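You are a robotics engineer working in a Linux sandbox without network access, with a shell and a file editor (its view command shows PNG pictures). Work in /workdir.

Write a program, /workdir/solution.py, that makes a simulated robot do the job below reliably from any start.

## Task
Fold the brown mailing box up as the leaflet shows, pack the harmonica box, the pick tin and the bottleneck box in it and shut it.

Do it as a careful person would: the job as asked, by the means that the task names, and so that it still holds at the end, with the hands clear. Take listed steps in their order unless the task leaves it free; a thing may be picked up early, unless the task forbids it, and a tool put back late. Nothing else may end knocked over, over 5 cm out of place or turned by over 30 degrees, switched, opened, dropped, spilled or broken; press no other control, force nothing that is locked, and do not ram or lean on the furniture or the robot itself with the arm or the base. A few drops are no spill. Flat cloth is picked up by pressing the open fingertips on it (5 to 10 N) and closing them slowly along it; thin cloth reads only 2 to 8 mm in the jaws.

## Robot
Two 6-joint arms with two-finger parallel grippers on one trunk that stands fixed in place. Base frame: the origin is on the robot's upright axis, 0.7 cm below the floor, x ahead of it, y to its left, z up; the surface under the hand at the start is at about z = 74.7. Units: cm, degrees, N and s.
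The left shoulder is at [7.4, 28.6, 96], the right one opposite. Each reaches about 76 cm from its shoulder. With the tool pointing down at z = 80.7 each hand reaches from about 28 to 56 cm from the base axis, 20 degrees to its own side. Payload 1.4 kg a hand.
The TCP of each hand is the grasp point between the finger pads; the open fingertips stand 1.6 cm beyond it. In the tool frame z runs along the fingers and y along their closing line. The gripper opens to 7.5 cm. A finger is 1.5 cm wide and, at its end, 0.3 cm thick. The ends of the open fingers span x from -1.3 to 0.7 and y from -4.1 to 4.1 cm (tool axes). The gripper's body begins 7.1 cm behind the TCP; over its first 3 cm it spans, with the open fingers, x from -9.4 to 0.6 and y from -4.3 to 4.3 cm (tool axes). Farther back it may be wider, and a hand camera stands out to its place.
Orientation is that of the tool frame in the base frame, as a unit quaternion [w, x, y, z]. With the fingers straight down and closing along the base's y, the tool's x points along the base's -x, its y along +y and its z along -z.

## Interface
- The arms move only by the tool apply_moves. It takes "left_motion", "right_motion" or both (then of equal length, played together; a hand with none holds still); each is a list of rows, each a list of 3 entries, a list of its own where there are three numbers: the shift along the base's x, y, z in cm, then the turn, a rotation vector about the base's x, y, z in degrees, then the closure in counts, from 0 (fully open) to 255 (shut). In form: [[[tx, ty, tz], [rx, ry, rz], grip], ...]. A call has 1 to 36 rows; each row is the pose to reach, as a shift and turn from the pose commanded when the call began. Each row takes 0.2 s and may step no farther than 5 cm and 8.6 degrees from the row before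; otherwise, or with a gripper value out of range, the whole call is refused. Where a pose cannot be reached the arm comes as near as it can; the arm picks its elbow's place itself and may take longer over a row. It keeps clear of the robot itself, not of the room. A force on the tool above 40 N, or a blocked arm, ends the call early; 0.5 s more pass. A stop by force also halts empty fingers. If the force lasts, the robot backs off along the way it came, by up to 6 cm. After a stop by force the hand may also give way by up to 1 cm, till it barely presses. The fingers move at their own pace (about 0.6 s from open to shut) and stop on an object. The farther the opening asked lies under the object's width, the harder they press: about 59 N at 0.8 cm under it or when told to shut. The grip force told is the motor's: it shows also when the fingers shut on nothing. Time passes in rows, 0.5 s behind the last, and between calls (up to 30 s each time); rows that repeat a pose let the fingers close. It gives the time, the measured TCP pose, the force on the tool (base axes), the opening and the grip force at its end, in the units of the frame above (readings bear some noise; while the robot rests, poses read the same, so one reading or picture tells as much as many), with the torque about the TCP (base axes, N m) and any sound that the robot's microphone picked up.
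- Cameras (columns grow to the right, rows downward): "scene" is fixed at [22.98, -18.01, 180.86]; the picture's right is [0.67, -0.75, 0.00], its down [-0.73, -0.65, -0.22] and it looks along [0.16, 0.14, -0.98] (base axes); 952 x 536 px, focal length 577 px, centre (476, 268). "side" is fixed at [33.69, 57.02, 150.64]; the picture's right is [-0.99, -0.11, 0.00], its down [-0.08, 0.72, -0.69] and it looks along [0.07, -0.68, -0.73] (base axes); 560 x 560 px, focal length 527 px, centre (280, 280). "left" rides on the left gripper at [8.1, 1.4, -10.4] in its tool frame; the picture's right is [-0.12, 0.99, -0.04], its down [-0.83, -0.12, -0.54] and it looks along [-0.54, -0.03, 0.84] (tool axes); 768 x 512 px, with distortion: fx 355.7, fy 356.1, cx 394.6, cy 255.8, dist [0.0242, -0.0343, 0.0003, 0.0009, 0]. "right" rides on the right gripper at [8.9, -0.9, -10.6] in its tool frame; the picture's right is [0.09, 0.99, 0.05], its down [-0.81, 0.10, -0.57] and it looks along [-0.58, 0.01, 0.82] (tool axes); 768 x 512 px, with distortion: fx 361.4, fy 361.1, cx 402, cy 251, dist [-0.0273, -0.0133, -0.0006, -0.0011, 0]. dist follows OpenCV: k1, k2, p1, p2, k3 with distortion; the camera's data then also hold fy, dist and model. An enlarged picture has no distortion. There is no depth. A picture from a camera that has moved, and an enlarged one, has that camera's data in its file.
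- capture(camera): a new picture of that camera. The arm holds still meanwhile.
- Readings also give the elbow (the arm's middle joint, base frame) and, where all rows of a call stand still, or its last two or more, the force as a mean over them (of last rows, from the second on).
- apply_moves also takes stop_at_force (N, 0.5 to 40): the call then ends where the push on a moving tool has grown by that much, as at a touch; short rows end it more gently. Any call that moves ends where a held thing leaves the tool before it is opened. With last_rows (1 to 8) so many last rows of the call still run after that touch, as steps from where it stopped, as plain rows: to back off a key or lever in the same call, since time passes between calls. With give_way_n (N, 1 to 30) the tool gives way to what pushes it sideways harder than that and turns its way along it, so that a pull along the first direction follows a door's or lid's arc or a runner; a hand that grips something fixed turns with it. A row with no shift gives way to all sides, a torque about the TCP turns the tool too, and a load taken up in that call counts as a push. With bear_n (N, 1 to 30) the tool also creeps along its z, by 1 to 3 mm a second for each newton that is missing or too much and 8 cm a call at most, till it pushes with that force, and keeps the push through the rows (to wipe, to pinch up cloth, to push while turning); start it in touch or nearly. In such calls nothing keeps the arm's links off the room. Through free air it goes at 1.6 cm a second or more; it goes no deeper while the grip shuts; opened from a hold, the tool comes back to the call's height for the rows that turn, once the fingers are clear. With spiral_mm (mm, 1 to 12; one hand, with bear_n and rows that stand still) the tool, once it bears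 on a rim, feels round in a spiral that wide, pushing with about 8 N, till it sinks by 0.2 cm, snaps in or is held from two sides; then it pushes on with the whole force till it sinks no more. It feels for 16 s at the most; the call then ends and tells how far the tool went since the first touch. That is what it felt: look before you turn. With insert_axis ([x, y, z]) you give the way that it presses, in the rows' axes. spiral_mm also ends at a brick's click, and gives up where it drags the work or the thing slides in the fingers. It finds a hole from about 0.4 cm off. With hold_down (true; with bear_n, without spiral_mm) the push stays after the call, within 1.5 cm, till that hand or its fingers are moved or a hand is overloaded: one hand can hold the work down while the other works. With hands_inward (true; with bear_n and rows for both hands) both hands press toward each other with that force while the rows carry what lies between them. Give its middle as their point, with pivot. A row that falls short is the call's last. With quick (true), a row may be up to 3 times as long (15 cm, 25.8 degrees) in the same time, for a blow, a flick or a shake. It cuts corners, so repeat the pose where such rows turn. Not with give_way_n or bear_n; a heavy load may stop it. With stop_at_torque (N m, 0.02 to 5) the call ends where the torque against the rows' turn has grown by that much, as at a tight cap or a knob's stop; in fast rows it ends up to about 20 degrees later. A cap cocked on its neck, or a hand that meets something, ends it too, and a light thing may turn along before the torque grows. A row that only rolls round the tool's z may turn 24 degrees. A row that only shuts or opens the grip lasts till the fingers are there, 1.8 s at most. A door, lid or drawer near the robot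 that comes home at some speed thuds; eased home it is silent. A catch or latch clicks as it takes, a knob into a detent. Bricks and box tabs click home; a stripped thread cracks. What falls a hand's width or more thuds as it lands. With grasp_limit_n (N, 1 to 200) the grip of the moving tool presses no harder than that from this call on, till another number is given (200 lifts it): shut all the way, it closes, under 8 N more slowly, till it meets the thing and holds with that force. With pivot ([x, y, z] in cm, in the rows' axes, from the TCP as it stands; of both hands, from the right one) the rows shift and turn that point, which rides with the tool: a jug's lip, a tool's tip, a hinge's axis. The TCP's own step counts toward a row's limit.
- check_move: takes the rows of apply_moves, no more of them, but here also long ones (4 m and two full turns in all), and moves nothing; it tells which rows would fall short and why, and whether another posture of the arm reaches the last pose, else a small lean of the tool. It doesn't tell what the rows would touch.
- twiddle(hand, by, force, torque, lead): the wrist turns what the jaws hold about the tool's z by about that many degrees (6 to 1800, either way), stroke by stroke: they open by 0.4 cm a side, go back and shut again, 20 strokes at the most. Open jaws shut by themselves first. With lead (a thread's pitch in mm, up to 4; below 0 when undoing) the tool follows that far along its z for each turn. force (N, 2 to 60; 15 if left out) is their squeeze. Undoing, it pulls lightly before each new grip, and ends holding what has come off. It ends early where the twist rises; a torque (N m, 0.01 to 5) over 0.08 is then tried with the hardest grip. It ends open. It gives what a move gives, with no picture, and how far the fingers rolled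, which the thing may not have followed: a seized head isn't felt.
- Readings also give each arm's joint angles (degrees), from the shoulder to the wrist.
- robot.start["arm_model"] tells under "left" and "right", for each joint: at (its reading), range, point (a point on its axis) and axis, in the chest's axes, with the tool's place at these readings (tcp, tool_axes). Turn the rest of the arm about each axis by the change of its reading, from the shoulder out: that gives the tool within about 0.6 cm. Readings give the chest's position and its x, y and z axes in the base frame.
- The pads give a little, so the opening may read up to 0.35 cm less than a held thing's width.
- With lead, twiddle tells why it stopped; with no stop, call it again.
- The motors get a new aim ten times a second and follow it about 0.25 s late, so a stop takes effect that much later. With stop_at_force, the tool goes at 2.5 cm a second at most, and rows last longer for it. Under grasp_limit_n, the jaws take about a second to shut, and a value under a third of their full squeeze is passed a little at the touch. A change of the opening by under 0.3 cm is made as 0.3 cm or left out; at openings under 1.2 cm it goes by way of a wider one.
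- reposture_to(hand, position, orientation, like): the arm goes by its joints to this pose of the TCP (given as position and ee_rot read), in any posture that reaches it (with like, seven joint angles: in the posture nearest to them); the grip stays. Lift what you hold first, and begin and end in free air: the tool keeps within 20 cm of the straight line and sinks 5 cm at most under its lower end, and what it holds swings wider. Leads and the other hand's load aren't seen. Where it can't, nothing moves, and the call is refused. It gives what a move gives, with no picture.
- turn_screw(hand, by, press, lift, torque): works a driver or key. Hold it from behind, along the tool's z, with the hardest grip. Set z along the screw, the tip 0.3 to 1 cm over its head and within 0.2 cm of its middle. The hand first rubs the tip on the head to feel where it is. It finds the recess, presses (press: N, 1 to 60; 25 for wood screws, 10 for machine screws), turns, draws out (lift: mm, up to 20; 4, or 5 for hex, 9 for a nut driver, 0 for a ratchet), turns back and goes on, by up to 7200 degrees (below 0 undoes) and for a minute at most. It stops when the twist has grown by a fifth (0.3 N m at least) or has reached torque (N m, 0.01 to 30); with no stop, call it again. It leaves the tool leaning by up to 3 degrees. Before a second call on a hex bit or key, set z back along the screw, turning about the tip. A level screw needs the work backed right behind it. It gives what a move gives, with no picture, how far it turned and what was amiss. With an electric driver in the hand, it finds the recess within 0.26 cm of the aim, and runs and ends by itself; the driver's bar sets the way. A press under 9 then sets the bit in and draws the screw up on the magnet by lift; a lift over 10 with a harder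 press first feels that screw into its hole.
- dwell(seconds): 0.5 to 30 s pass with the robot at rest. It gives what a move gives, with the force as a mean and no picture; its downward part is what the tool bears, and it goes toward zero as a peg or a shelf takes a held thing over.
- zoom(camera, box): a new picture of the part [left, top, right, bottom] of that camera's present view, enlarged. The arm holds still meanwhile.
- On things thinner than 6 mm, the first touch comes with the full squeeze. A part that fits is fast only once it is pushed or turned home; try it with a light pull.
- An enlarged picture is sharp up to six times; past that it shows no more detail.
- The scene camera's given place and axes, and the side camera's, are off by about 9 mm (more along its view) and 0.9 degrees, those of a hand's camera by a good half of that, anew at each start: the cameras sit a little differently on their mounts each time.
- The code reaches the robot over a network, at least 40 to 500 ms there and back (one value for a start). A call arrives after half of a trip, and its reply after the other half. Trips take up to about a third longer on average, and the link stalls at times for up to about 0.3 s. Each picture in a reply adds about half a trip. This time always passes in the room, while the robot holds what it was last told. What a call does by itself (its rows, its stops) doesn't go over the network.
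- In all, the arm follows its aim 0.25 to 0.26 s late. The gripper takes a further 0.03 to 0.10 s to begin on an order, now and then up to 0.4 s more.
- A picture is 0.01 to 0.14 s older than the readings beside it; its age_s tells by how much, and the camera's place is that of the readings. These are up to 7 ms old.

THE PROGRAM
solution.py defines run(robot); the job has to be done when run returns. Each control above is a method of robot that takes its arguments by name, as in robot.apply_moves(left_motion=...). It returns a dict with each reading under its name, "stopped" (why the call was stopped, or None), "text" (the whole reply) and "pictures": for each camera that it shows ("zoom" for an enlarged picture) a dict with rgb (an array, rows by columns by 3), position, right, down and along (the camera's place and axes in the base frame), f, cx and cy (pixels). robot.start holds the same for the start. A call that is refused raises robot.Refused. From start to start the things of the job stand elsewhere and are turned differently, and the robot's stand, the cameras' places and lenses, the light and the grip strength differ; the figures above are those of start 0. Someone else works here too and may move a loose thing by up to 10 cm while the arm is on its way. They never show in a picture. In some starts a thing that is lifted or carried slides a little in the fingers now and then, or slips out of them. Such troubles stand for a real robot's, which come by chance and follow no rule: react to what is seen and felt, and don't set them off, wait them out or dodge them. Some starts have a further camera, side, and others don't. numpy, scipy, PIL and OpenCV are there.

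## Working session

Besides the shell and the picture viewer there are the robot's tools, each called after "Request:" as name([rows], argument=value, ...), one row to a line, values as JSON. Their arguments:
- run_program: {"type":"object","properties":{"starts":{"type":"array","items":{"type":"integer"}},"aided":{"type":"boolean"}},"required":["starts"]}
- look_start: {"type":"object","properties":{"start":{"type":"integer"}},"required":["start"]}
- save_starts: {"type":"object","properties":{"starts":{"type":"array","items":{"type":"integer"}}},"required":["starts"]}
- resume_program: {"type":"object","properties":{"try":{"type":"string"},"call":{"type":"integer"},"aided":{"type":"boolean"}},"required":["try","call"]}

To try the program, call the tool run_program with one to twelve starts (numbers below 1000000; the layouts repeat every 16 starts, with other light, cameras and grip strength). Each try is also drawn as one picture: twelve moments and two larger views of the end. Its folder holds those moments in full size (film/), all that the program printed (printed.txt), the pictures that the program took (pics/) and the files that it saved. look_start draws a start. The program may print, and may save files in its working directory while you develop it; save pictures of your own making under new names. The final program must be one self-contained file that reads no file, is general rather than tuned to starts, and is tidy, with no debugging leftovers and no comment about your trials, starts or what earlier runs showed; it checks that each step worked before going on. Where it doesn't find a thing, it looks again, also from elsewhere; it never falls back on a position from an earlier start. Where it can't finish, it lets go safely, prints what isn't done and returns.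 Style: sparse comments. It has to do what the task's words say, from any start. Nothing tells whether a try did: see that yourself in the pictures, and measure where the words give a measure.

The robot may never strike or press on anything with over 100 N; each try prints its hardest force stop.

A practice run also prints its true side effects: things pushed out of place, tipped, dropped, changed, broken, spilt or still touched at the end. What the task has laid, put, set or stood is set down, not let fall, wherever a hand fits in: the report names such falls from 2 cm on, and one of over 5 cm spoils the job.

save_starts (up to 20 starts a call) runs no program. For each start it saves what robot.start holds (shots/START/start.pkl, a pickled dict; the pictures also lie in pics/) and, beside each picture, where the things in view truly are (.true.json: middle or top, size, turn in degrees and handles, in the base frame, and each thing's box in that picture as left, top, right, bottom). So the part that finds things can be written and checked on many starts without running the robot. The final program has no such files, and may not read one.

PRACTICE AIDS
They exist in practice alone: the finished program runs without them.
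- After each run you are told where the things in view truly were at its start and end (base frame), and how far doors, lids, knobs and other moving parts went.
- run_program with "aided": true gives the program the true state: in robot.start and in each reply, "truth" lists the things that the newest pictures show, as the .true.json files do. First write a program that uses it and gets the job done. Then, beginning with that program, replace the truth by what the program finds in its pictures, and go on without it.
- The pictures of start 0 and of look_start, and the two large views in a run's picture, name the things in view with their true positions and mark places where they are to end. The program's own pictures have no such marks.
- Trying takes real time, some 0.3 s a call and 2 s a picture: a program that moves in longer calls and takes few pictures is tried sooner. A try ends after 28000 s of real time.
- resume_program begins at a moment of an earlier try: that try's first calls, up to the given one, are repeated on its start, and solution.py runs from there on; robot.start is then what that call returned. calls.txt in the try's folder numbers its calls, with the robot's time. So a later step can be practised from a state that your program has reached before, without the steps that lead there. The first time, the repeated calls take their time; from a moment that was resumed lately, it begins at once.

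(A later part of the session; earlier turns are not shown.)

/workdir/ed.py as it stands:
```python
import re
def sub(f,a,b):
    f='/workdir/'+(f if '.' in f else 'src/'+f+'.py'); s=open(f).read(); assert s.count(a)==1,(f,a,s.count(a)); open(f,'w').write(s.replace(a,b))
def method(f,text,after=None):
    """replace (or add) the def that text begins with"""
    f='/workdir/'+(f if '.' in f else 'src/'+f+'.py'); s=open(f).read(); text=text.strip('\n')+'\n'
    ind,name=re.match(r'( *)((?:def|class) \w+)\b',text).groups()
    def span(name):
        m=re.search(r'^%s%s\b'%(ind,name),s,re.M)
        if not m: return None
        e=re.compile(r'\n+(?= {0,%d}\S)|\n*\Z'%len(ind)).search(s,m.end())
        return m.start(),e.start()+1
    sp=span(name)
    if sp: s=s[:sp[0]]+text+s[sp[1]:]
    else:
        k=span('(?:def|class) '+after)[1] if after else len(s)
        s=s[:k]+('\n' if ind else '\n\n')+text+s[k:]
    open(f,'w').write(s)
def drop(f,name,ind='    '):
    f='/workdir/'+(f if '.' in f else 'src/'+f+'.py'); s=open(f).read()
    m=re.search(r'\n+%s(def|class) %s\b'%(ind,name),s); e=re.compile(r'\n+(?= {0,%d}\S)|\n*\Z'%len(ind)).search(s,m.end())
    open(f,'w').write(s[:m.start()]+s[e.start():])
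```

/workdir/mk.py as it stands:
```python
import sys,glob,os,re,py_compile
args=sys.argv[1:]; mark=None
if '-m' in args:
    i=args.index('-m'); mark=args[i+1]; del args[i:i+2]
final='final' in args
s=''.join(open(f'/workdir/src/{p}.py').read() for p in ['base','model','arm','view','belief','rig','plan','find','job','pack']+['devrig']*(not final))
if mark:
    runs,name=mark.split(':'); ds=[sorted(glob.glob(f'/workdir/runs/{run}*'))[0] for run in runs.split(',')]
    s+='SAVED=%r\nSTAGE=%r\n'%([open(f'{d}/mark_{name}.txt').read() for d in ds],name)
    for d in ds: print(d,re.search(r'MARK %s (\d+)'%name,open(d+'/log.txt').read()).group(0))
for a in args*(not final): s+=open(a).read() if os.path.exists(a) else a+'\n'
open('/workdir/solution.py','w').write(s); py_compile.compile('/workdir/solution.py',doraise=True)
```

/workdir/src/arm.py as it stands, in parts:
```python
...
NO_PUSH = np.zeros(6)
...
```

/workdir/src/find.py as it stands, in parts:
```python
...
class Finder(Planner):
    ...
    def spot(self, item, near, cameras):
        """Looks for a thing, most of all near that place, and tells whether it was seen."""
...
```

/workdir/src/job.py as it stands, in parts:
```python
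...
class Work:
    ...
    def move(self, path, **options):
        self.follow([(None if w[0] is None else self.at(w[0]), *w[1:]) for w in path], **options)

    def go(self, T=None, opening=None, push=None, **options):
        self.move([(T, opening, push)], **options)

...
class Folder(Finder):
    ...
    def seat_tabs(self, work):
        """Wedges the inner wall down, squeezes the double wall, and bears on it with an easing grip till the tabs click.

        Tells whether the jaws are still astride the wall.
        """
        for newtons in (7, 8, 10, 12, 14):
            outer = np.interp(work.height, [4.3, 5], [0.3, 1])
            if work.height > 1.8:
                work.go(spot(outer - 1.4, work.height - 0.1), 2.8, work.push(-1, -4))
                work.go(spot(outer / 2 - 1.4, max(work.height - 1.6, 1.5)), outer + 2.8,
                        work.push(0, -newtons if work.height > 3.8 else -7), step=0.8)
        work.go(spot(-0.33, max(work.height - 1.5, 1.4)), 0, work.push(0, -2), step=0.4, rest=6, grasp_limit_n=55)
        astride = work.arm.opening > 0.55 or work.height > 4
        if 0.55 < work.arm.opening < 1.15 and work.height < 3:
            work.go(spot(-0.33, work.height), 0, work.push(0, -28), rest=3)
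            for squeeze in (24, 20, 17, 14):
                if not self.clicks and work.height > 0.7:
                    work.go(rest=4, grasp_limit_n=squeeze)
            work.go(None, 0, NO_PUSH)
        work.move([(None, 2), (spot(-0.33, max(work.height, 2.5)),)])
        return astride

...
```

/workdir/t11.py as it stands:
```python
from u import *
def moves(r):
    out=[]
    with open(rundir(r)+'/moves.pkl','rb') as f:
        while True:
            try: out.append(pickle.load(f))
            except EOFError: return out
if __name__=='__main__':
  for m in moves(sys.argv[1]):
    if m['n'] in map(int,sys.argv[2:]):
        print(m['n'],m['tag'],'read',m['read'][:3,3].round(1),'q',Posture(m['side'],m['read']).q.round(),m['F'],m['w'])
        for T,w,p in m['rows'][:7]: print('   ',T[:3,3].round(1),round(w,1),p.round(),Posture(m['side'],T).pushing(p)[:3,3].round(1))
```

```bash
cd /workdir && ./lg 088_start24 200 'MARK fold_ears' | head -40; ./lg 088_start21 200 'MARK pack_all' | head -20; cat at.py
```

```text
runs/088_start24
[209] lift_front: ERR(-1.7 +0.7 +0.5 +1) S-=81 S+=85(91) F=23
[252] roll_front: ERR(-1.6 +0.7 +0.5 +1) S-=84 FE-=82 FE+=82(77) F=50 T=57 I=47
[277] roll_front: ERR(-1.6 +0.6 +0.5 +1) S-=82 S+=82 FE-=78 FE+=77 F=18(54) T=56
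[304] roll_front: ERR(-1.6 +0.7 +0.5 +1) FE+=73 F=18(60) T=53 I=43
[328] roll_front: ERR(-1.6 +0.7 +0.5 +1) S+=82 F=18(50) T=49 I=40
[353] roll_front: ERR(-1.6 +0.7 +0.5 +1) F=18(49)
TROUBLE fold_front Trouble('the tabs have not clicked')
runs/088_start21
[532] carry 38,-2,-13: box 38.4 -0.9 -12 
[560] shut: box 36.6 -5.1 -13 B=84 L=67(72) FL=46(99)
[567] shut: B=54(83) L=54(72) FL=49(99)
[590] shut: B=88 L=94 FL=85
"""at.py RUN N [RUN N ...] -> tmp/at.py: restores belief and arms as they were after call N"""
from t11 import *
import base64, zlib
S=[]
for r,n in zip(sys.argv[1::2],map(int,sys.argv[2::2])):
    D='/workdir/runs/'+r
    f=[f for f in sorted(glob.glob(D+'/f*.pkl')) if int(f[-8:-4])>n][0]; d=pickle.load(open(f,'rb'))
    M=[m for m in moves(r) if m['n']<=n]
    t=float(open(D+'/calls.txt').read().split('\n')[n-1].split()[1])
    S.append((t,n,d['before'],{s:[(m['sent'],m['rows'][-1]) for m in M if m['side']==s][-1] for s in(1,-1)}))
open('/workdir/tmp/at.py','w').write('''
_init=Job.__init__
def _i(g,robot):
    _init(g,robot); t,g.n,(x,C),A=min(pickle.loads(zlib.decompress(base64.b64decode(%r))),key=lambda s:abs(s[0]-robot.start['t']))
    g.belief.x[:],g.belief.C=x,C; g.call('dwell',seconds=0.5)
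    for a in g.arms: a.sent,(T,a.wanted_opening,a.push)=A[a.side]; a.wanted=a.as_read(T,a.push) if a.push.any() else a.sent
Job.__init__=_i
'''%base64.b64encode(zlib.compress(pickle.dumps(S))).decode())
```

```bash
cd /workdir && ./py at.py 088_start24 252 && python3 mk.py -m 088_start24:fold_ears "UNTIL='fold_front'" "VERBOSE=('press_front',)" tmp/at.py && ./ll 088_start24 222 252 150
```

```text
/workdir/runs/088_start24 MARK fold_ears 195
[222] S-=89 S+=89 F=73 T=89 | L[1.6 -8.3 5.0] F[-5 4 13] w3.6
[223] T=92 I=13 | L[1.7 -7.8 5.0] F[-1 -2 10] w3.5
[224] F=76 I=10 | L[1.7 -8.2 5.1] F[2 -1 4] w2.8
[225] F=78 I=14 | L[1.7 -8.1 4.7] F[3 -1 12] w3.6
[226] F=81 | L[1.7 -8.2 4.8] F[1 -2 6] w2.9
[227] T=89 I=21 | L[1.7 -8.2 4.4] F[3 -3 12] w3.3
[228] I=23 | L[1.7 -8.1 4.6] F[3 -3 5] w3.0
[229]  | L[1.7 -8.2 4.4] F[-0 0 16] w3.0
[230]  | L[1.7 -8.2 4.6] F[-3 -1 6] w3.0
[231]  | L[1.7 -8.2 4.4] F[4 -5 13] w3.0
[232]  | L[1.7 -8.1 4.6] F[-2 -1 6] w3.0
[233]  | L[1.7 -8.1 4.4] F[-0 -1 11] w3.0
[234] F=89 T=97 I=61 | L[1.6 -8.7 4.3] F[-0 -0 16] w1.0
[235]  | L[1.8 -8.8 4.2] F[-2 1 26] w1.0
[236]  | L[1.8 -8.8 4.2] F[-0 0 26] w1.0
[237]  | L[1.8 -8.8 4.2] F[-0 0 26] w1.0
[238]  | L[1.8 -8.8 4.2] F[-0 0 26] w1.0
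[239]  | L[1.8 -8.8 4.2] F[-0 1 25] w1.0
[240] I=59 | L[1.7 -8.7 4.6] F[1 -0 2] w1.0
[241] F=87 T=87 I=46 | L[1.5 -8.5 4.1] F[-3 2 5] w2.0
[242] T=82 I=44 | L[1.7 -7.9 4.0] F[1 -2 2] w2.8
[243] F=88 T=92 I=56 | L[1.8 -7.9 2.0] F[3 -0 3] w3.1
[244] T=77 I=91 | L[1.9 -8.4 2.0] F[-2 -1 5] w1.4
[245] T=81 I=81 | L[1.9 -8.3 2.1] F[1 1 -1] w2.0
[246] I=72 | L[1.8 -8.2 2.2] F[0 1 0] w2.5
[247] S-=84 S+=85 FE-=84 FE+=84 F=57 T=59 I=47 | L[1.8 -8.8 6.3] F[4 -1 0] w2.5
[248]  | L[1.7 -8.8 6.4] F[-1 -0 -1] w2.5 | R[-0.1 7.8 3.9] F[-2 -2 -1] w0.0
[249]  | L[1.7 -8.8 6.4] F[-0 0 -2] w2.5
[250] F=50 T=57 | L[-0.1 -9.2 16.9] F[0 0 -2] w2.5
```

Request:
resume_program(try="088_start24", call=252, aided=true)

```text
start 24: the program ran to its end; ended at 936 s after 400 calls; force stops 0; side effects: none; picture: runs/091_start24/film.png
truly, at the start (base frame, cm): brown mailing box middle [30.0, 8.8, 73.8], turned 169.0 degrees; harmonica box middle [55.1, -11.5, 75.9], turned -164.0 degrees; brown mailing box inside top [30.0, 8.6, 73.9], turned 169.0 degrees; pick tin middle [58.2, -19.2, 75.6], turned -130.0 degrees; bottleneck box middle [56.3, -27.4, 76.2], turned 127.0 degrees; brown mailing box back wall middle [27.8, -2.7, 73.8], turned to -0.0 degrees (shut 90.0, open 0.0); brown mailing box right side middle [19.0, 10.9, 73.8], turned to 0.0 degrees (shut 90.0, open 0.0); brown mailing box left lid wing middle [35.6, -16.0, 73.8], turned to 0.0 degrees (shut 90.0, open 0.0); brown mailing box right back ear middle [16.8, -0.5, 73.8], turned to 0.0 degrees (shut 90.0, open 0.0); brown mailing box left side middle [41.0, 6.7, 73.8], turned to 0.0 degrees (shut 90.0, open 0.0); brown mailing box lid flap middle [23.6, -24.2, 73.8], turned to 0.0 degrees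 (shut 90.0, open 0.0); brown mailing box front wall middle [32.2, 20.3, 73.8], turned to -0.0 degrees (shut 90.0, open 0.0); brown mailing box lid middle [25.7, -13.7, 73.8], turned to 0.0 degrees (shut 90.0, open 0.0); brown mailing box left back ear middle [38.8, -4.8, 73.8], turned to 0.0 degrees (shut 90.0, open 0.0); brown mailing box right front ear middle [21.2, 22.5, 73.8], turned to -0.0 degrees (shut 90.0, open 0.0); brown mailing box wall top middle [32.8, 23.2, 73.8], turned to -0.0 degrees (shut 90.0, open 0.0)
truly, at the end (base frame, cm): brown mailing box middle [38.9, 6.2, 73.8], turned 171.0 degrees; harmonica box middle [55.1, -11.5, 75.9], turned -164.0 degrees; brown mailing box inside top [38.9, 6.1, 74.0], turned 171.0 degrees; pick tin middle [58.2, -19.2, 75.6], turned -130.0 degrees; bottleneck box middle [56.3, -27.4, 76.2], turned 127.0 degrees; teal band t-shirt middle [27.1, -55.1, 76.8], its own corners (two of the hem, then the upper outer ends) [[19.2, -55.4, 73.8], [26.4, -54.7, 73.8], [31.8, -65.1, 73.8], [21.8, -47.3, 73.8]], the middle of its top edge [35.4, -57.5, 74.1], 20% lying open; brown mailing box lid flap middle [33.7, -27.0, 73.8], turned to 0.1 degrees (shut 90.0, open 0.0); folded teal t-shirt middle [53.7, -55.6, 76.6]; folded teal t-shirt middle [53.0, -55.2, 74.6]
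truly, parts that move: brown mailing box back wall turns from 90 (shut) to 0 (open) degrees: -0 at the start, -2.4 to 0.8 on the way, -0 at the end; brown mailing box right side turns from 90 (shut) to 0 (open) degrees: 0 at the start, 0 to 141.9 on the way, 88.6 at the end; brown mailing box left lid wing turns from 90 (shut) to 0 (open) degrees: 0 at the start, 0 to 0.1 on the way, 0.1 at the end; brown mailing box right back ear turns from 90 (shut) to 0 (open) degrees: 0 at the start, -15.7 to 150.8 on the way, 89.5 at the end; brown mailing box left side turns from 90 (shut) to 0 (open) degrees: 0 at the start, 0 to 141.6 on the way, 88.6 at the end; brown mailing box lid flap turns from 90 (shut) to 0 (open) degrees: 0 at the start, 0 to 0.1 on the way, 0.1 at the end; brown mailing box front wall turns from 90 (shut) to 0 (open) degrees: -0 at the start, -0 to 93.4 on the way, 89.6 at the end; brown mailing box lid turns from 90 (shut) to 0 (open) degrees: 0 at the start, -0.1 to 1.1 on the way, 0 at the end
Not done: roll the front wall, fold up the back wall, fold the wings and the flap, pack the three things, shut the lid (the tabs have not clicked).
```

```bash
cd /workdir && ./lg 091_start24 200; ./ll 091_start24 252 300 150
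```

```text
runs/091_start24
cameras scene
[335] press_front: ERR(-1.7 +0.7 +0.4 +1) S-=89 S+=89(83) FE-=90 F=90 T=77 I=102
[413] press_front: ERR(-1.7 +0.7 +0.4 +1) S+=89(83)
[493] press_front: ERR(-1.6 +0.7 +0.4 +1) S+=89(83) FE+=90(98)
[571] press_front: ERR(-1.6 +0.7 +0.4 +1) S+=89(83)
[649] press_front: ERR(-1.6 +0.7 +0.3 +1) S+=89(83)
TROUBLE fold_front Trouble('the tabs have not clicked')
[254] FE-=82 FE+=82 F=50 T=57 I=47 | L[-0.1 -13.0 7.3] F[-1 -1 1] w3.6
[256]  | L[-0.0 -13.0 7.4] F[3 0 1] w3.6 | R[-0.2 8.9 3.7] F[2 1 2] w0.0
[257]  | L[-0.0 -13.0 7.4] F[1 1 0] w3.6
[259] S-=91 S+=91 FE-=119 FE+=119 F=80 T=61 I=48 | L[-0.1 -8.2 5.1] F[2 -3 5] w3.6
[261] S-=86 S+=86 FE-=88 FE+=88 F=77 | L[-0.2 -8.5 5.2] F[-4 0 4] w2.8
[263] S-=89 S+=89 F=85 T=69 I=69 | L[-0.1 -8.3 3.2] F[-2 1 4] w3.7
[265] F=87 T=76 I=67 | L[0.1 -7.9 2.9] F[-0 1 2] w2.8
[267] T=82 I=74 | L[0.4 -7.9 0.8] F[3 -0 2] w3.1
[269] F=90 T=71 I=109 | L[0.4 -8.8 0.9] F[-1 1 -1] w0.8
[271]  | L[0.6 -8.8 0.5] F[-5 2 24] w0.8
[273]  | L[0.4 -8.8 0.9] F[1 -1 -1] w0.8
[275]  | L[0.3 -8.8 2.3] F[-0 0 -1] w2.0
[277]  | L[0.5 -7.9 1.7] F[4 -2 1] w2.8
[279]  | L[1.0 -8.3 0.5] F[-1 -0 1] w3.1
[281] T=72 | L[0.9 -8.9 0.6] F[-2 2 -1] w0.8
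[283]  | L[1.1 -8.9 0.1] F[-2 2 24] w0.8
[285]  | L[0.9 -8.9 0.4] F[3 1 0] w0.8
[287] T=74 I=105 | L[0.2 -8.7 2.3] F[4 -1 -1] w2.0
[289]  | L[0.3 -7.8 1.7] F[2 -1 2] w2.8
[291]  | L[0.9 -8.3 0.6] F[1 -0 0] w3.1
[293]  | L[0.8 -8.9 0.6] F[-1 1 -1] w0.9
[295]  | L[1.0 -8.9 0.1] F[-5 3 25] w0.9
[297]  | L[0.8 -8.9 0.6] F[3 -0 1] w0.9
[299] I=103 | L[0.2 -8.9 2.3] F[-1 1 -3] w2.0
```

```bash
cd /workdir && cat runs/091_start24/printed.txt | head; grep -c . runs/091_start24/calls.txt; grep -h "click" runs/088_start*/log.txt | cut -c1-150; for s in 17 19 20 21 22 23 25 28; do n=$(grep -h click runs/088_start$s/log.txt | head -1 | sed 's/.*\[\([0-9]*\)\].*/\1/'); echo == $s $n; ./ll 088_start$s $((n-3)) $((n+2)) 130; done; python3 tools.py -r 091_start24 -n 'n in (270,272,274,276,334,335)' -c 3 -H 420
```

```text
Not done: roll the front wall, fold up the back wall, fold the wings and the flap, pack the three things, shut the lid (the tabs have not clicked).
652
   !! [246] roll_front heard: click, click
   !! [236] roll_front heard: click, click
   !! [240] roll_front heard: click, click
   !! [243] roll_front heard: click, click
   !! [324] roll_front heard: click, click
   !! [247] roll_front heard: click, click
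TROUBLE fold_front Trouble('the tabs have not clicked')
   !! [228] roll_front heard: click, click
   !! [242] roll_front heard: click, click
   !! [217] roll_front heard: click, click
   !! [244] roll_front heard: click, click
   !! [232] roll_front heard: click, click
== 17 246
[243] T=74 I=107 | L[1.6 -8.8 1.9] F[1 -1 3] w0.8
[244]  | L[1.7 -8.7 1.7] F[-2 1 25] w0.8
[245] T=75 I=105 | L[1.6 -8.7 1.7] F[-1 0 25] w0.9
[246] T=81 I=100 | L[1.6 -8.8 1.7] F[-1 1 25] w0.9
[247]  | L[1.6 -8.7 1.8] F[-3 1 -0] w0.9
[248]  | L[1.6 -8.8 2.5] F[-1 1 -1] w2.0
== 19 236
[233] S-=88 S+=88 T=73 I=108 | L[1.6 -8.7 1.2] F[-2 1 -2] w0.8
[234]  | L[1.5 -8.7 1.2] F[-0 0 27] w0.8
[235] T=79 I=101 | L[1.5 -8.7 1.1] F[-1 1 25] w0.9
[236]  | L[1.5 -8.7 1.0] F[-0 1 24] w0.9
[237]  | L[1.7 -8.7 1.0] F[0 2 -1] w0.9
[238]  | L[1.6 -8.8 2.3] F[-0 0 -2] w2.0
== 20 240
[237] I=51 | R[-1.5 -8.0 1.8] F[-5 -3 6] w3.1
[238] S-=88 S+=88 T=71 I=109 | R[-1.7 -8.7 1.6] F[3 3 1] w0.8
[239]  | R[-1.7 -8.8 1.4] F[4 4 26] w0.8
[240] T=80 I=100 | R[-1.7 -8.8 1.3] F[0 2 25] w0.9
[241]  | R[-1.6 -8.7 1.5] F[1 1 1] w0.9
[242]  | R[-1.8 -8.9 2.1] F[-0 -0 -1] w2.0
== 21 243
[240]  | R[-1.5 -8.7 1.1] F[0 1 26] w0.8
[241] T=72 I=108 | R[-1.5 -8.8 1.1] F[1 2 25] w0.9
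[242] T=79 I=102 | R[-1.4 -8.8 1.0] F[0 1 25] w0.9
[243] T=81 I=100 | R[-1.5 -8.8 0.9] F[0 1 24] w0.9
[244]  | R[-1.4 -8.9 1.0] F[-3 -3 -0] w0.9
[245]  | R[-1.6 -8.9 2.3] F[1 -1 -0] w2.0
== 22 324
[321]  | L[1.5 -8.6 1.2] F[-1 0 -0] w0.8
[321]  | L[1.5 -8.6 1.2] F[-1 0 -0] w0.8
[322]  | L[1.3 -8.6 1.2] F[-0 1 27] w0.8
[323] T=80 I=101 | L[1.3 -8.6 1.2] F[0 1 26] w0.9
[324]  | L[1.3 -8.6 0.9] F[-1 1 25] w0.9
[325]  | L[1.6 -8.5 0.7] F[-1 -0 -3] w0.9
[326]  | L[1.6 -8.7 2.3] F[0 0 -2] w2.0
== 23 247
[244] T=71 I=109 | L[1.5 -8.8 1.0] F[-3 2 -2] w0.8
[245]  | L[1.4 -8.8 1.0] F[1 1 26] w0.8
[246] T=73 I=107 | L[1.4 -8.7 1.0] F[1 -0 26] w0.9
[247] T=80 I=100 | L[1.4 -8.8 0.9] F[1 0 26] w0.9
[248]  | L[1.6 -8.8 0.9] F[1 0 -0] w0.9
[249]  | L[1.6 -8.8 2.4] F[-5 2 -1] w2.0
== 25 228
[225] I=50 | L[1.4 -7.7 1.4] F[1 0 5] w3.2
[226] S-=88 S+=88 T=71 I=109 | L[1.4 -8.7 1.3] F[-2 2 -0] w0.8
[227]  | L[1.6 -8.8 1.2] F[-1 1 27] w0.8
[228] T=80 I=100 | L[1.5 -8.8 1.1] F[-1 1 26] w0.9
[229]  | L[1.4 -8.7 1.2] F[-3 1 -1] w0.9
[230]  | L[1.7 -8.9 2.4] F[-0 -1 -1] w2.0
== 28 242
[239]  | R[-1.2 -8.7 1.7] F[2 1 29] w0.9
[240] T=76 I=104 | R[-1.0 -8.7 1.7] F[0 1 27] w0.9
[241] T=81 I=100 | R[-1.1 -8.6 1.6] F[1 -0 27] w0.9
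[242]  | R[-1.0 -8.6 1.6] F[0 0 26] w0.9
[243]  | R[-1.2 -8.7 1.4] F[1 -1 -2] w0.9
[244]  | R[-1.6 -9.0 2.1] F[0 -1 -1] w2.0
/workdir/runs/091_start24 6
```

View /workdir/tmp/v.png

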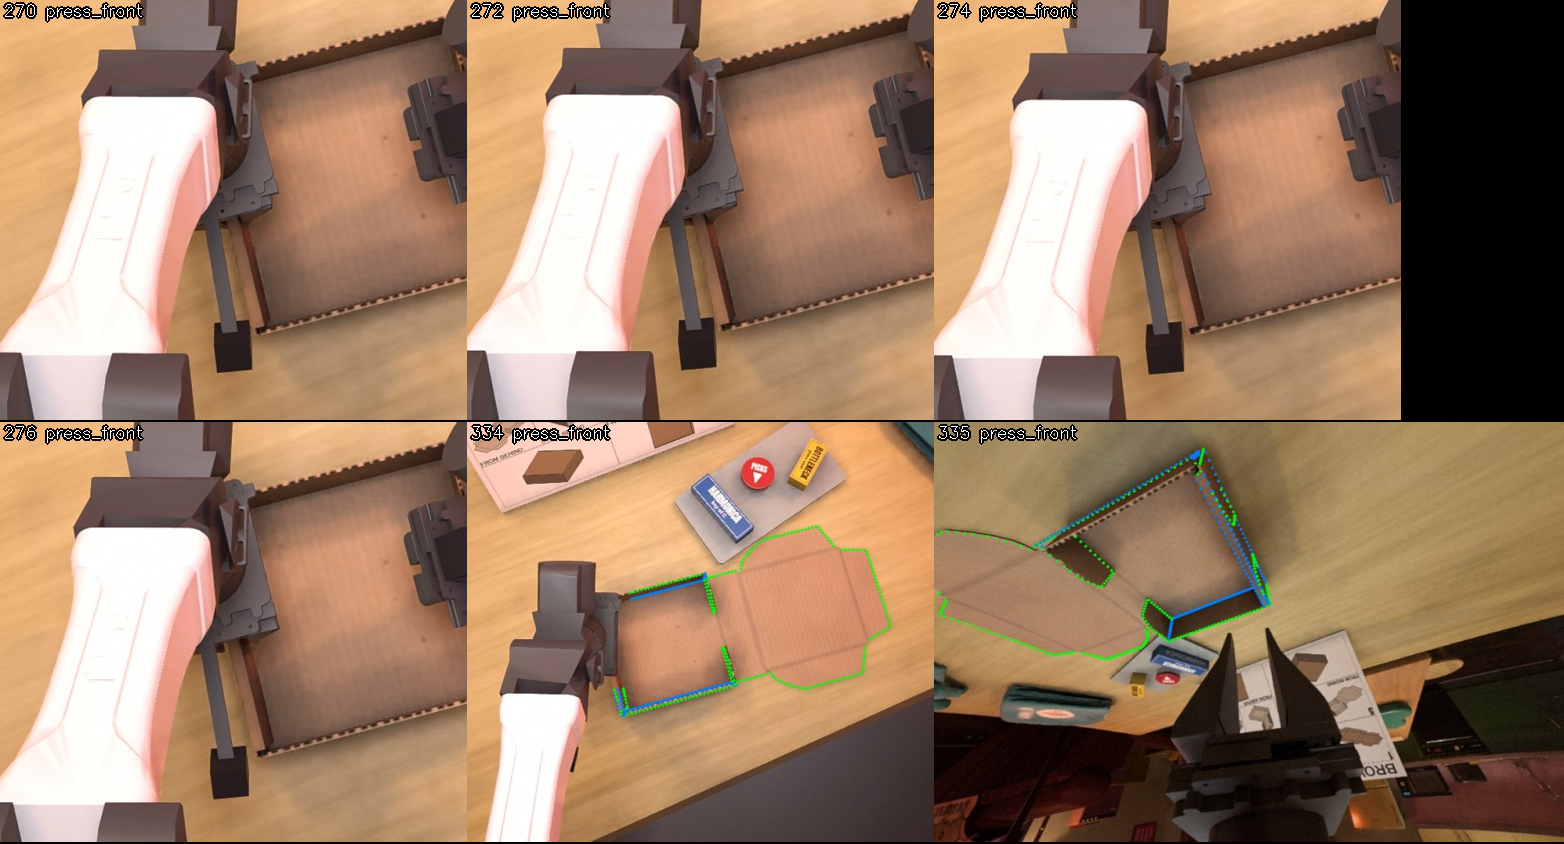

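```bash
cd /workdir && cat > e_.py <<'E'
from ed import *
sub('job','''        if 0.55 < work.arm.opening < 1.15 and work.height < 3:
''','''        if 0.55 < work.arm.opening < 1.15 and work.height < 3:
            if work.height < 1.2:
                work.move([(None, 1.6, NO_PUSH), (spot(-0.33, 2),)], rest=1)
                work.go(None, 0, rest=3)
''')
E
./py e_.py && python3 mk.py -m 088_start24:fold_ears "UNTIL='fold_front'" tmp/at.py
```

```text
/workdir/runs/088_start24 MARK fold_ears 195
```

Request:
resume_program(try="088_start24", call=252, aided=true)

```text
start 24: the program ran to its end; ended at 554 s after 32 calls; force stops 0; side effects: none; picture: runs/092_start24/film.png
truly, at the start (base frame, cm): brown mailing box middle [30.0, 8.8, 73.8], turned 169.0 degrees; harmonica box middle [55.1, -11.5, 75.9], turned -164.0 degrees; brown mailing box inside top [30.0, 8.6, 73.9], turned 169.0 degrees; pick tin middle [58.2, -19.2, 75.6], turned -130.0 degrees; bottleneck box middle [56.3, -27.4, 76.2], turned 127.0 degrees; brown mailing box back wall middle [27.8, -2.7, 73.8], turned to -0.0 degrees (shut 90.0, open 0.0); brown mailing box right side middle [19.0, 10.9, 73.8], turned to 0.0 degrees (shut 90.0, open 0.0); brown mailing box left lid wing middle [35.6, -16.0, 73.8], turned to 0.0 degrees (shut 90.0, open 0.0); brown mailing box right back ear middle [16.8, -0.5, 73.8], turned to 0.0 degrees (shut 90.0, open 0.0); brown mailing box left side middle [41.0, 6.7, 73.8], turned to 0.0 degrees (shut 90.0, open 0.0); brown mailing box lid flap middle [23.6, -24.2, 73.8], turned to 0.0 degrees (shut 90.0, open 0.0); brown mailing box front wall middle [32.2, 20.3, 73.8], turned to -0.0 degrees (shut 90.0, open 0.0); brown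 mailing box lid middle [25.7, -13.7, 73.8], turned to 0.0 degrees (shut 90.0, open 0.0); brown mailing box left back ear middle [38.8, -4.8, 73.8], turned to 0.0 degrees (shut 90.0, open 0.0); brown mailing box right front ear middle [21.2, 22.5, 73.8], turned to -0.0 degrees (shut 90.0, open 0.0); brown mailing box wall top middle [32.8, 23.2, 73.8], turned to -0.0 degrees (shut 90.0, open 0.0)
truly, at the end (base frame, cm): brown mailing box middle [38.5, 5.5, 73.8], turned 172.0 degrees; harmonica box middle [55.1, -11.5, 75.9], turned -164.0 degrees; brown mailing box inside top [38.5, 5.4, 74.0], turned 172.0 degrees; pick tin middle [58.2, -19.2, 75.6], turned -130.0 degrees; bottleneck box middle [56.3, -27.4, 76.2], turned 127.0 degrees; teal band t-shirt middle [27.1, -55.1, 76.8], its own corners (two of the hem, then the upper outer ends) [[19.2, -55.4, 73.8], [26.4, -54.7, 73.8], [31.8, -65.1, 73.8], [21.8, -47.3, 73.8]], the middle of its top edge [35.4, -57.5, 74.1], 20% lying open; brown mailing box lid flap middle [33.6, -27.8, 73.8], turned to 0.1 degrees (shut 90.0, open 0.0); folded teal t-shirt middle [53.7, -55.6, 76.6]; folded teal t-shirt middle [53.0, -55.2, 74.6]
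truly, parts that move: brown mailing box back wall turns from 90 (shut) to 0 (open) degrees: -0 at the start, -0 to -0 on the way, -0 at the end; brown mailing box right side turns from 90 (shut) to 0 (open) degrees: 0 at the start, 0 to 91 on the way, 88.7 at the end; brown mailing box left lid wing turns from 90 (shut) to 0 (open) degrees: 0 at the start, 0 to 0.2 on the way, 0.2 at the end; brown mailing box right back ear turns from 90 (shut) to 0 (open) degrees: 0 at the start, 0 to 89.6 on the way, 89.6 at the end; brown mailing box left side turns from 90 (shut) to 0 (open) degrees: 0 at the start, 0 to 91.1 on the way, 88.7 at the end; brown mailing box lid flap turns from 90 (shut) to 0 (open) degrees: 0 at the start, 0 to 0.1 on the way, 0.1 at the end; brown mailing box front wall turns from 90 (shut) to 0 (open) degrees: -0 at the start, -0 to 90 on the way, 89.5 at the end; brown mailing box lid turns from 90 (shut) to 0 (open) degrees: 0 at the start, 0 to 0 on the way, -0 at the end
```

```bash
cd /workdir && ./lg 092_start24 200; ./ll 092_start24 252 300 150 | head -40
```

```text
runs/092_start24
cameras scene
   !! [271] press_front heard: click, click
[277] press_front: ERR(-1.5 +0.7 +0.5 +0) S-=89 S+=89 FE+=90 F=90 T=80 I=99
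[254] FE+=82 F=50 T=57 I=47 | L[-0.0 -13.1 7.3] F[7 2 2] w3.6
[256]  | L[-0.1 -13.0 7.4] F[2 1 0] w3.6 | R[-0.3 9.0 3.7] F[4 2 2] w0.0
[257]  | L[-0.1 -13.0 7.4] F[1 1 0] w3.6
[258]  | L[0.0 -12.9 7.2] F[-1 -0 0] w3.6
[259] S-=91 S+=91 FE+=119 F=80 T=61 I=48 | L[-0.1 -8.2 5.1] F[1 -2 4] w3.6
[260] S-=86 S+=86 FE+=88 F=77 T=63 I=46 | L[-0.1 -8.5 5.2] F[-2 0 6] w2.8
[261] S-=89 S+=89 F=86 T=74 I=68 | L[-0.0 -8.3 3.0] F[-1 1 2] w3.7
[262] I=69 | L[0.1 -7.8 2.7] F[2 -1 3] w2.8
[263] T=82 I=73 | L[0.3 -7.8 0.9] F[0 1 3] w3.1
[264] F=90 T=72 I=108 | L[0.3 -8.8 1.0] F[-3 2 -1] w0.8
[265] T=70 | L[0.2 -8.8 1.8] F[-0 0 -0] w1.5
[266] T=73 | L[0.1 -8.8 1.8] F[-1 -0 -0] w0.9
[267]  | L[0.3 -8.9 1.4] F[-4 1 24] w0.9
[268]  | L[0.3 -8.8 1.4] F[-2 1 23] w0.9
[269] T=76 I=104 | L[0.3 -8.9 1.4] F[-2 1 23] w0.9
[270] T=78 I=102 | L[0.3 -8.9 1.3] F[-2 1 23] w0.9
[271] T=81 I=100 | L[0.3 -8.9 1.3] F[-2 1 23] w0.9
[272]  | L[0.1 -8.8 1.7] F[-5 2 0] w0.9
[273]  | L[0.2 -8.9 2.3] F[0 -0 -1] w2.0
[274]  | L[0.1 -8.9 2.4] F[-1 0 -1] w2.5
[275]  | L[0.1 -8.9 6.3] F[0 1 -2] w2.5
[279]  | L[0.2 -8.8 6.3] F[0 0 -2] w2.5
[280]  | L[0.2 -8.9 12.3] F[2 0 -2] w2.5
[281]  | L[0.2 -8.8 12.3] F[-0 -0 -1] w2.5 | R[-0.0 6.6 0.7] F[-4 -1 -0] w0.0
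[282]  | L[0.2 -8.8 12.3] F[1 -1 -1] w2.5 | R[0.1 10.2 4.9] F[-3 -3 -3] w0.0
[283]  | R[0.1 10.1 4.8] F[-1 -1 -0] w0.0
[284] 
```

```bash
cd /workdir && python3 mk.py NOSIDE=2 && rm -rf old/src_093 && cp -r src old/src_093 && df -h /workdir | tail -1
```

```text
/dev/vda        252G   12G   70G  15% /
```

Request:
run_program(starts=[64,65,66,67,68,70,72,73,74,75,77,78], aided=true)

```text
start 64: the program ran to its end; ended at 949 s after 508 calls; force stops 1, the hardest at 40 N; side effects: none; picture: runs/093_start64/film.png
truly, at the start (base frame, cm): brown mailing box middle [34.9, 9.4, 74.8], turned 156.0 degrees; harmonica box middle [46.2, -37.3, 76.8], turned 163.0 degrees; brown mailing box inside top [34.8, 9.3, 75.0], turned 156.0 degrees; pick tin middle [47.4, -28.8, 76.6], turned -151.0 degrees; bottleneck box middle [53.7, -25.1, 77.2], turned 112.0 degrees; brown mailing box back wall middle [30.0, -1.2, 74.8], turned to -0.0 degrees (shut 90.0, open 0.0); brown mailing box right back ear middle [19.8, 3.4, 74.8], turned to 0.0 degrees (shut 90.0, open 0.0); brown mailing box right side middle [24.7, 14.1, 74.8], turned to 0.0 degrees (shut 90.0, open 0.0); brown mailing box lid flap middle [20.9, -21.2, 74.8], turned to 0.0 degrees (shut 90.0, open 0.0); brown mailing box lid middle [25.4, -11.4, 74.8], turned to 0.0 degrees (shut 90.0, open 0.0); brown mailing box right lid wing middle [16.0, -7.5, 74.8], turned to 0.0 degrees (shut 90.0, open 0.0); brown mailing box left lid wing middle [34.5, -16.0, 74.8], turned to 0.0 degrees (shut 90.0, open 0.0); brown mailing box left back ear middle [40.2, -5.8, 74.8], turned to 0.0 degrees (shut 90.0, open 0.0); brown mailing box left side middle [45.1, 4.8, 74.8], turned to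 0.0 degrees (shut 90.0, open 0.0); brown mailing box front wall middle [39.7, 20.1, 74.8], turned to -0.0 degrees (shut 90.0, open 0.0); brown mailing box right front ear middle [29.5, 24.8, 74.8], turned to -0.0 degrees (shut 90.0, open 0.0)
truly, at the end (base frame, cm): brown mailing box middle [33.7, 6.6, 74.8], turned 175.0 degrees; harmonica box middle [46.2, -37.3, 76.8], turned 163.0 degrees; brown mailing box inside top [33.7, 6.4, 75.0], turned 175.0 degrees; pick tin middle [47.4, -28.8, 76.6], turned -151.0 degrees; bottleneck box middle [53.7, -25.1, 77.2], turned 112.0 degrees; teal band t-shirt middle [22.8, -57.7, 77.9], its own corners (two of the hem, then the upper outer ends) [[14.9, -57.2, 74.8], [22.2, -57.3, 74.8], [26.5, -68.1, 74.8], [18.3, -49.4, 74.8]], the middle of its top edge [30.8, -61.0, 75.2], 20% lying open; brown mailing box lid flap middle [31.4, -21.3, 89.2], turned to 55.1 degrees (shut 90.0, open 0.0); folded teal t-shirt middle [52.1, -64.8, 77.6]; folded teal t-shirt middle [51.8, -64.0, 75.7]; brown mailing box right lid wing middle [21.8, -13.4, 82.6], turned to 0.5 degrees (shut 90.0, open 0.0)
truly, parts that move: brown mailing box back wall turns from 90 (shut) to 0 (open) degrees: -0 at the start, -2.4 to 53.4 on the way, 34.1 at the end; brown mailing box right back ear turns from 90 (shut) to 0 (open) degrees: 0 at the start, -6.6 to 150.4 on the way, 88.4 at the end; brown mailing box right side turns from 90 (shut) to 0 (open) degrees: 0 at the start, 0 to 137.8 on the way, 88.6 at the end; brown mailing box lid flap turns from 90 (shut) to 0 (open) degrees: 0 at the start, 0 to 107.2 on the way, 55.1 at the end; brown mailing box lid turns from 90 (shut) to 0 (open) degrees: 0 at the start, -0.9 to 10.6 on the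 way, -0.1 at the end; brown mailing box right lid wing turns from 90 (shut) to 0 (open) degrees: 0 at the start, 0 to 0.6 on the way, 0.5 at the end; brown mailing box left lid wing turns from 90 (shut) to 0 (open) degrees: 0 at the start, 0 to 159.6 on the way, 95.7 at the end; brown mailing box left back ear turns from 90 (shut) to 0 (open) degrees: 0 at the start, -22.1 to 151.6 on the way, 89 at the end
Not done: fold the wings and the flap, pack the three things, shut the lid (the wing- stays at 78 degrees).

start 65: the program ran to its end; ended at 982 s after 552 calls; force stops 1, the hardest at 40 N; side effects: none; picture: runs/093_start65/film.png
truly, at the start (base frame, cm): brown mailing box middle [27.0, 15.4, 73.3], turned 173.0 degrees; harmonica box middle [60.0, 7.0, 75.3], turned 164.0 degrees; brown mailing box inside top [27.0, 15.2, 73.5], turned 173.0 degrees; pick tin middle [57.8, -3.5, 75.2], turned -91.0 degrees; bottleneck box middle [52.2, -9.2, 75.6], turned 9.0 degrees; brown mailing box lid middle [24.1, -7.4, 73.3], turned to 0.0 degrees (shut 90.0, open 0.0); brown mailing box left lid wing middle [34.2, -9.0, 73.3], turned to 0.0 degrees (shut 90.0, open 0.0); brown mailing box back wall middle [25.6, 3.7, 73.3], turned to -0.0 degrees (shut 90.0, open 0.0); brown mailing box lid flap middle [22.8, -18.0, 73.3], turned to 0.0 degrees (shut 90.0, open 0.0); brown mailing box right lid wing middle [14.0, -6.4, 73.3], turned to 0.0 degrees (shut 90.0, open 0.0); brown mailing box left side middle [38.2, 13.9, 73.3], turned to 0.0 degrees (shut 90.0, open 0.0); brown mailing box left back ear middle [36.7, 2.4, 73.3], turned to 0.0 degrees (shut 90.0, open 0.0); brown mailing box front wall middle [28.5, 27.0, 73.3],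 turned to -0.0 degrees (shut 90.0, open 0.0); brown mailing box left front ear middle [39.6, 25.6, 73.3], turned to -0.0 degrees (shut 90.0, open 0.0); brown mailing box right back ear middle [14.5, 5.2, 73.3], turned to 0.0 degrees (shut 90.0, open 0.0); brown mailing box wall top middle [28.9, 29.9, 73.3], turned to -0.0 degrees (shut 90.0, open 0.0)
truly, at the end (base frame, cm): brown mailing box middle [38.6, 3.5, 73.3], turned 173.0 degrees; harmonica box middle [38.0, -0.1, 74.7], turned 174.0 degrees; brown mailing box inside top [38.6, 3.4, 73.5], turned 173.0 degrees; pick tin middle [42.7, 5.2, 74.6], turned -67.0 degrees; bottleneck box middle [35.6, 6.4, 75.0], turned -7.0 degrees; teal band t-shirt middle [32.2, -49.0, 76.3], its own corners (two of the hem, then the upper outer ends) [[24.4, -50.4, 73.3], [31.4, -48.8, 73.3], [38.2, -58.3, 73.3], [25.8, -42.1, 73.3]], the middle of its top edge [40.7, -50.3, 73.7], 20% lying open
truly, parts that move: brown mailing box lid turns from 90 (shut) to 0 (open) degrees: 0 at the start, -1.4 to 94.5 on the way, 94.5 at the end; brown mailing box left lid wing turns from 90 (shut) to 0 (open) degrees: 0 at the start, 0 to 157.7 on the way, 93.3 at the end; brown mailing box back wall turns from 90 (shut) to 0 (open) degrees: -0 at the start, -2.5 to 90.5 on the way, 87.7 at the end; brown mailing box lid flap turns from 90 (shut) to 0 (open) degrees: 0 at the start, 0 to 106.9 on the way, 85.3 at the end; brown mailing box right lid wing turns from 90 (shut) to 0 (open) degrees: 0 at the start, 0 to 143.7 on the way, 88 at the end; brown mailing box left side turns from 90 (shut) to 0 (open) degrees: 0 at the start, 0 to 143.2 on the way, 89.6 at the end; brown mailing box left back ear turns from 90 (shut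) to 0 (open) degrees: 0 at the start, -19.6 to 151.1 on the way, 89.8 at the end; brown mailing box front wall turns from 90 (shut) to 0 (open) degrees: -0 at the start, -0 to 93.6 on the way, 89.5 at the end

start 66: the program ran to its end; ended at 1163 s after 646 calls; force stops 0; side effects: none; picture: runs/093_start66/film.png
truly, at the start (base frame, cm): brown mailing box middle [32.9, 20.6, 74.8], turned -165.0 degrees; harmonica box middle [59.7, 8.8, 76.8], turned 21.0 degrees; brown mailing box inside top [33.0, 20.4, 74.9], turned -165.0 degrees; pick tin middle [63.7, 0.7, 76.5], turned 126.0 degrees; bottleneck box middle [61.3, -7.8, 77.0], turned -57.0 degrees; brown mailing box right lid wing middle [29.0, -4.5, 74.8], turned to 0.0 degrees (shut 90.0, open 0.0); brown mailing box lid flap middle [41.5, -12.0, 74.8], turned to 0.0 degrees (shut 90.0, open 0.0); brown mailing box lid middle [38.7, -1.6, 74.8], turned to 0.0 degrees (shut 90.0, open 0.0); brown mailing box right back ear middle [25.1, 6.5, 74.8], turned to 0.0 degrees (shut 90.0, open 0.0); brown mailing box back wall middle [35.9, 9.3, 74.8], turned to -0.0 degrees (shut 90.0, open 0.0); brown mailing box right side middle [22.1, 17.8, 74.8], turned to 0.0 degrees (shut 90.0, open 0.0); brown mailing box left lid wing middle [48.7, 0.7, 74.8], turned to 0.0 degrees (shut 90.0, open 0.0); brown mailing box front wall middle [30.0, 31.9, 74.8], turned to -0.0 degrees (shut 90.0, open 0.0); brown mailing box right front ear middle [19.1, 29.1, 74.8], turned to -0.0 degrees (shut 90.0, open 0.0); brown mailing box left side middle [43.8, 23.4, 74.8], turned to 0.0 degrees (shut 90.0, open 0.0); brown mailing box wall top middle [29.2, 34.7, 74.8], turned to -0.0 degrees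 (shut 90.0, open 0.0)
truly, at the end (base frame, cm): brown mailing box middle [46.4, 18.9, 74.8], turned 155.0 degrees; harmonica box middle [44.0, 14.6, 76.3], turned -24.0 degrees; brown mailing box inside top [46.3, 18.8, 74.9], turned 155.0 degrees; pick tin middle [43.5, 22.4, 76.0], turned 72.0 degrees; bottleneck box middle [50.1, 19.4, 76.5], turned -26.0 degrees; teal band t-shirt middle [38.9, -41.6, 77.8], its own corners (two of the hem, then the upper outer ends) [[31.1, -43.0, 74.8], [38.1, -41.3, 74.8], [44.9, -50.8, 74.7], [32.5, -34.6, 74.7]], the middle of its top edge [47.4, -42.8, 75.1], 20% lying open; brown mailing box right front ear middle [44.8, 29.4, 77.4], turned to 89.6 degrees (shut 90.0, open 0.0); brown mailing box right side middle [38.5, 22.6, 77.4], turned to 88.7 degrees (shut 90.0, open 0.0)
truly, parts that move: brown mailing box right lid wing turns from 90 (shut) to 0 (open) degrees: 0 at the start, 0 to 156.2 on the way, 91.7 at the end; brown mailing box lid flap turns from 90 (shut) to 0 (open) degrees: 0 at the start, 0 to 163.6 on the way, 95.1 at the end; brown mailing box lid turns from 90 (shut) to 0 (open) degrees: 0 at the start, -1 to 58.3 on the way, 31.4 at the end; brown mailing box right back ear turns from 90 (shut) to 0 (open) degrees: 0 at the start, -12.1 to 151.2 on the way, 89.9 at the end; brown mailing box back wall turns from 90 (shut) to 0 (open) degrees: -0 at the start, -2.4 to 90.6 on the way, 46.7 at the end; brown mailing box right side turns from 90 (shut) to 0 (open) degrees: 0 at the start, 0 to 140.4 on the way, 88.7 at the end; brown mailing box left lid wing turns from 90 (shut) to 0 (open) degrees: 0 at the start, 0 to 123.8 on the way, 50.5 at the end; brown mailing box front wall turns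 from 90 (shut) to 0 (open) degrees: -0 at the start, -0 to 93.2 on the way, 89.5 at the end
Not done: shut the lid (the lid stays open).

start 67: the program ran to its end; ended at 1484 s after 772 calls; force stops 0; side effects: none; picture: runs/093_start67/film.png
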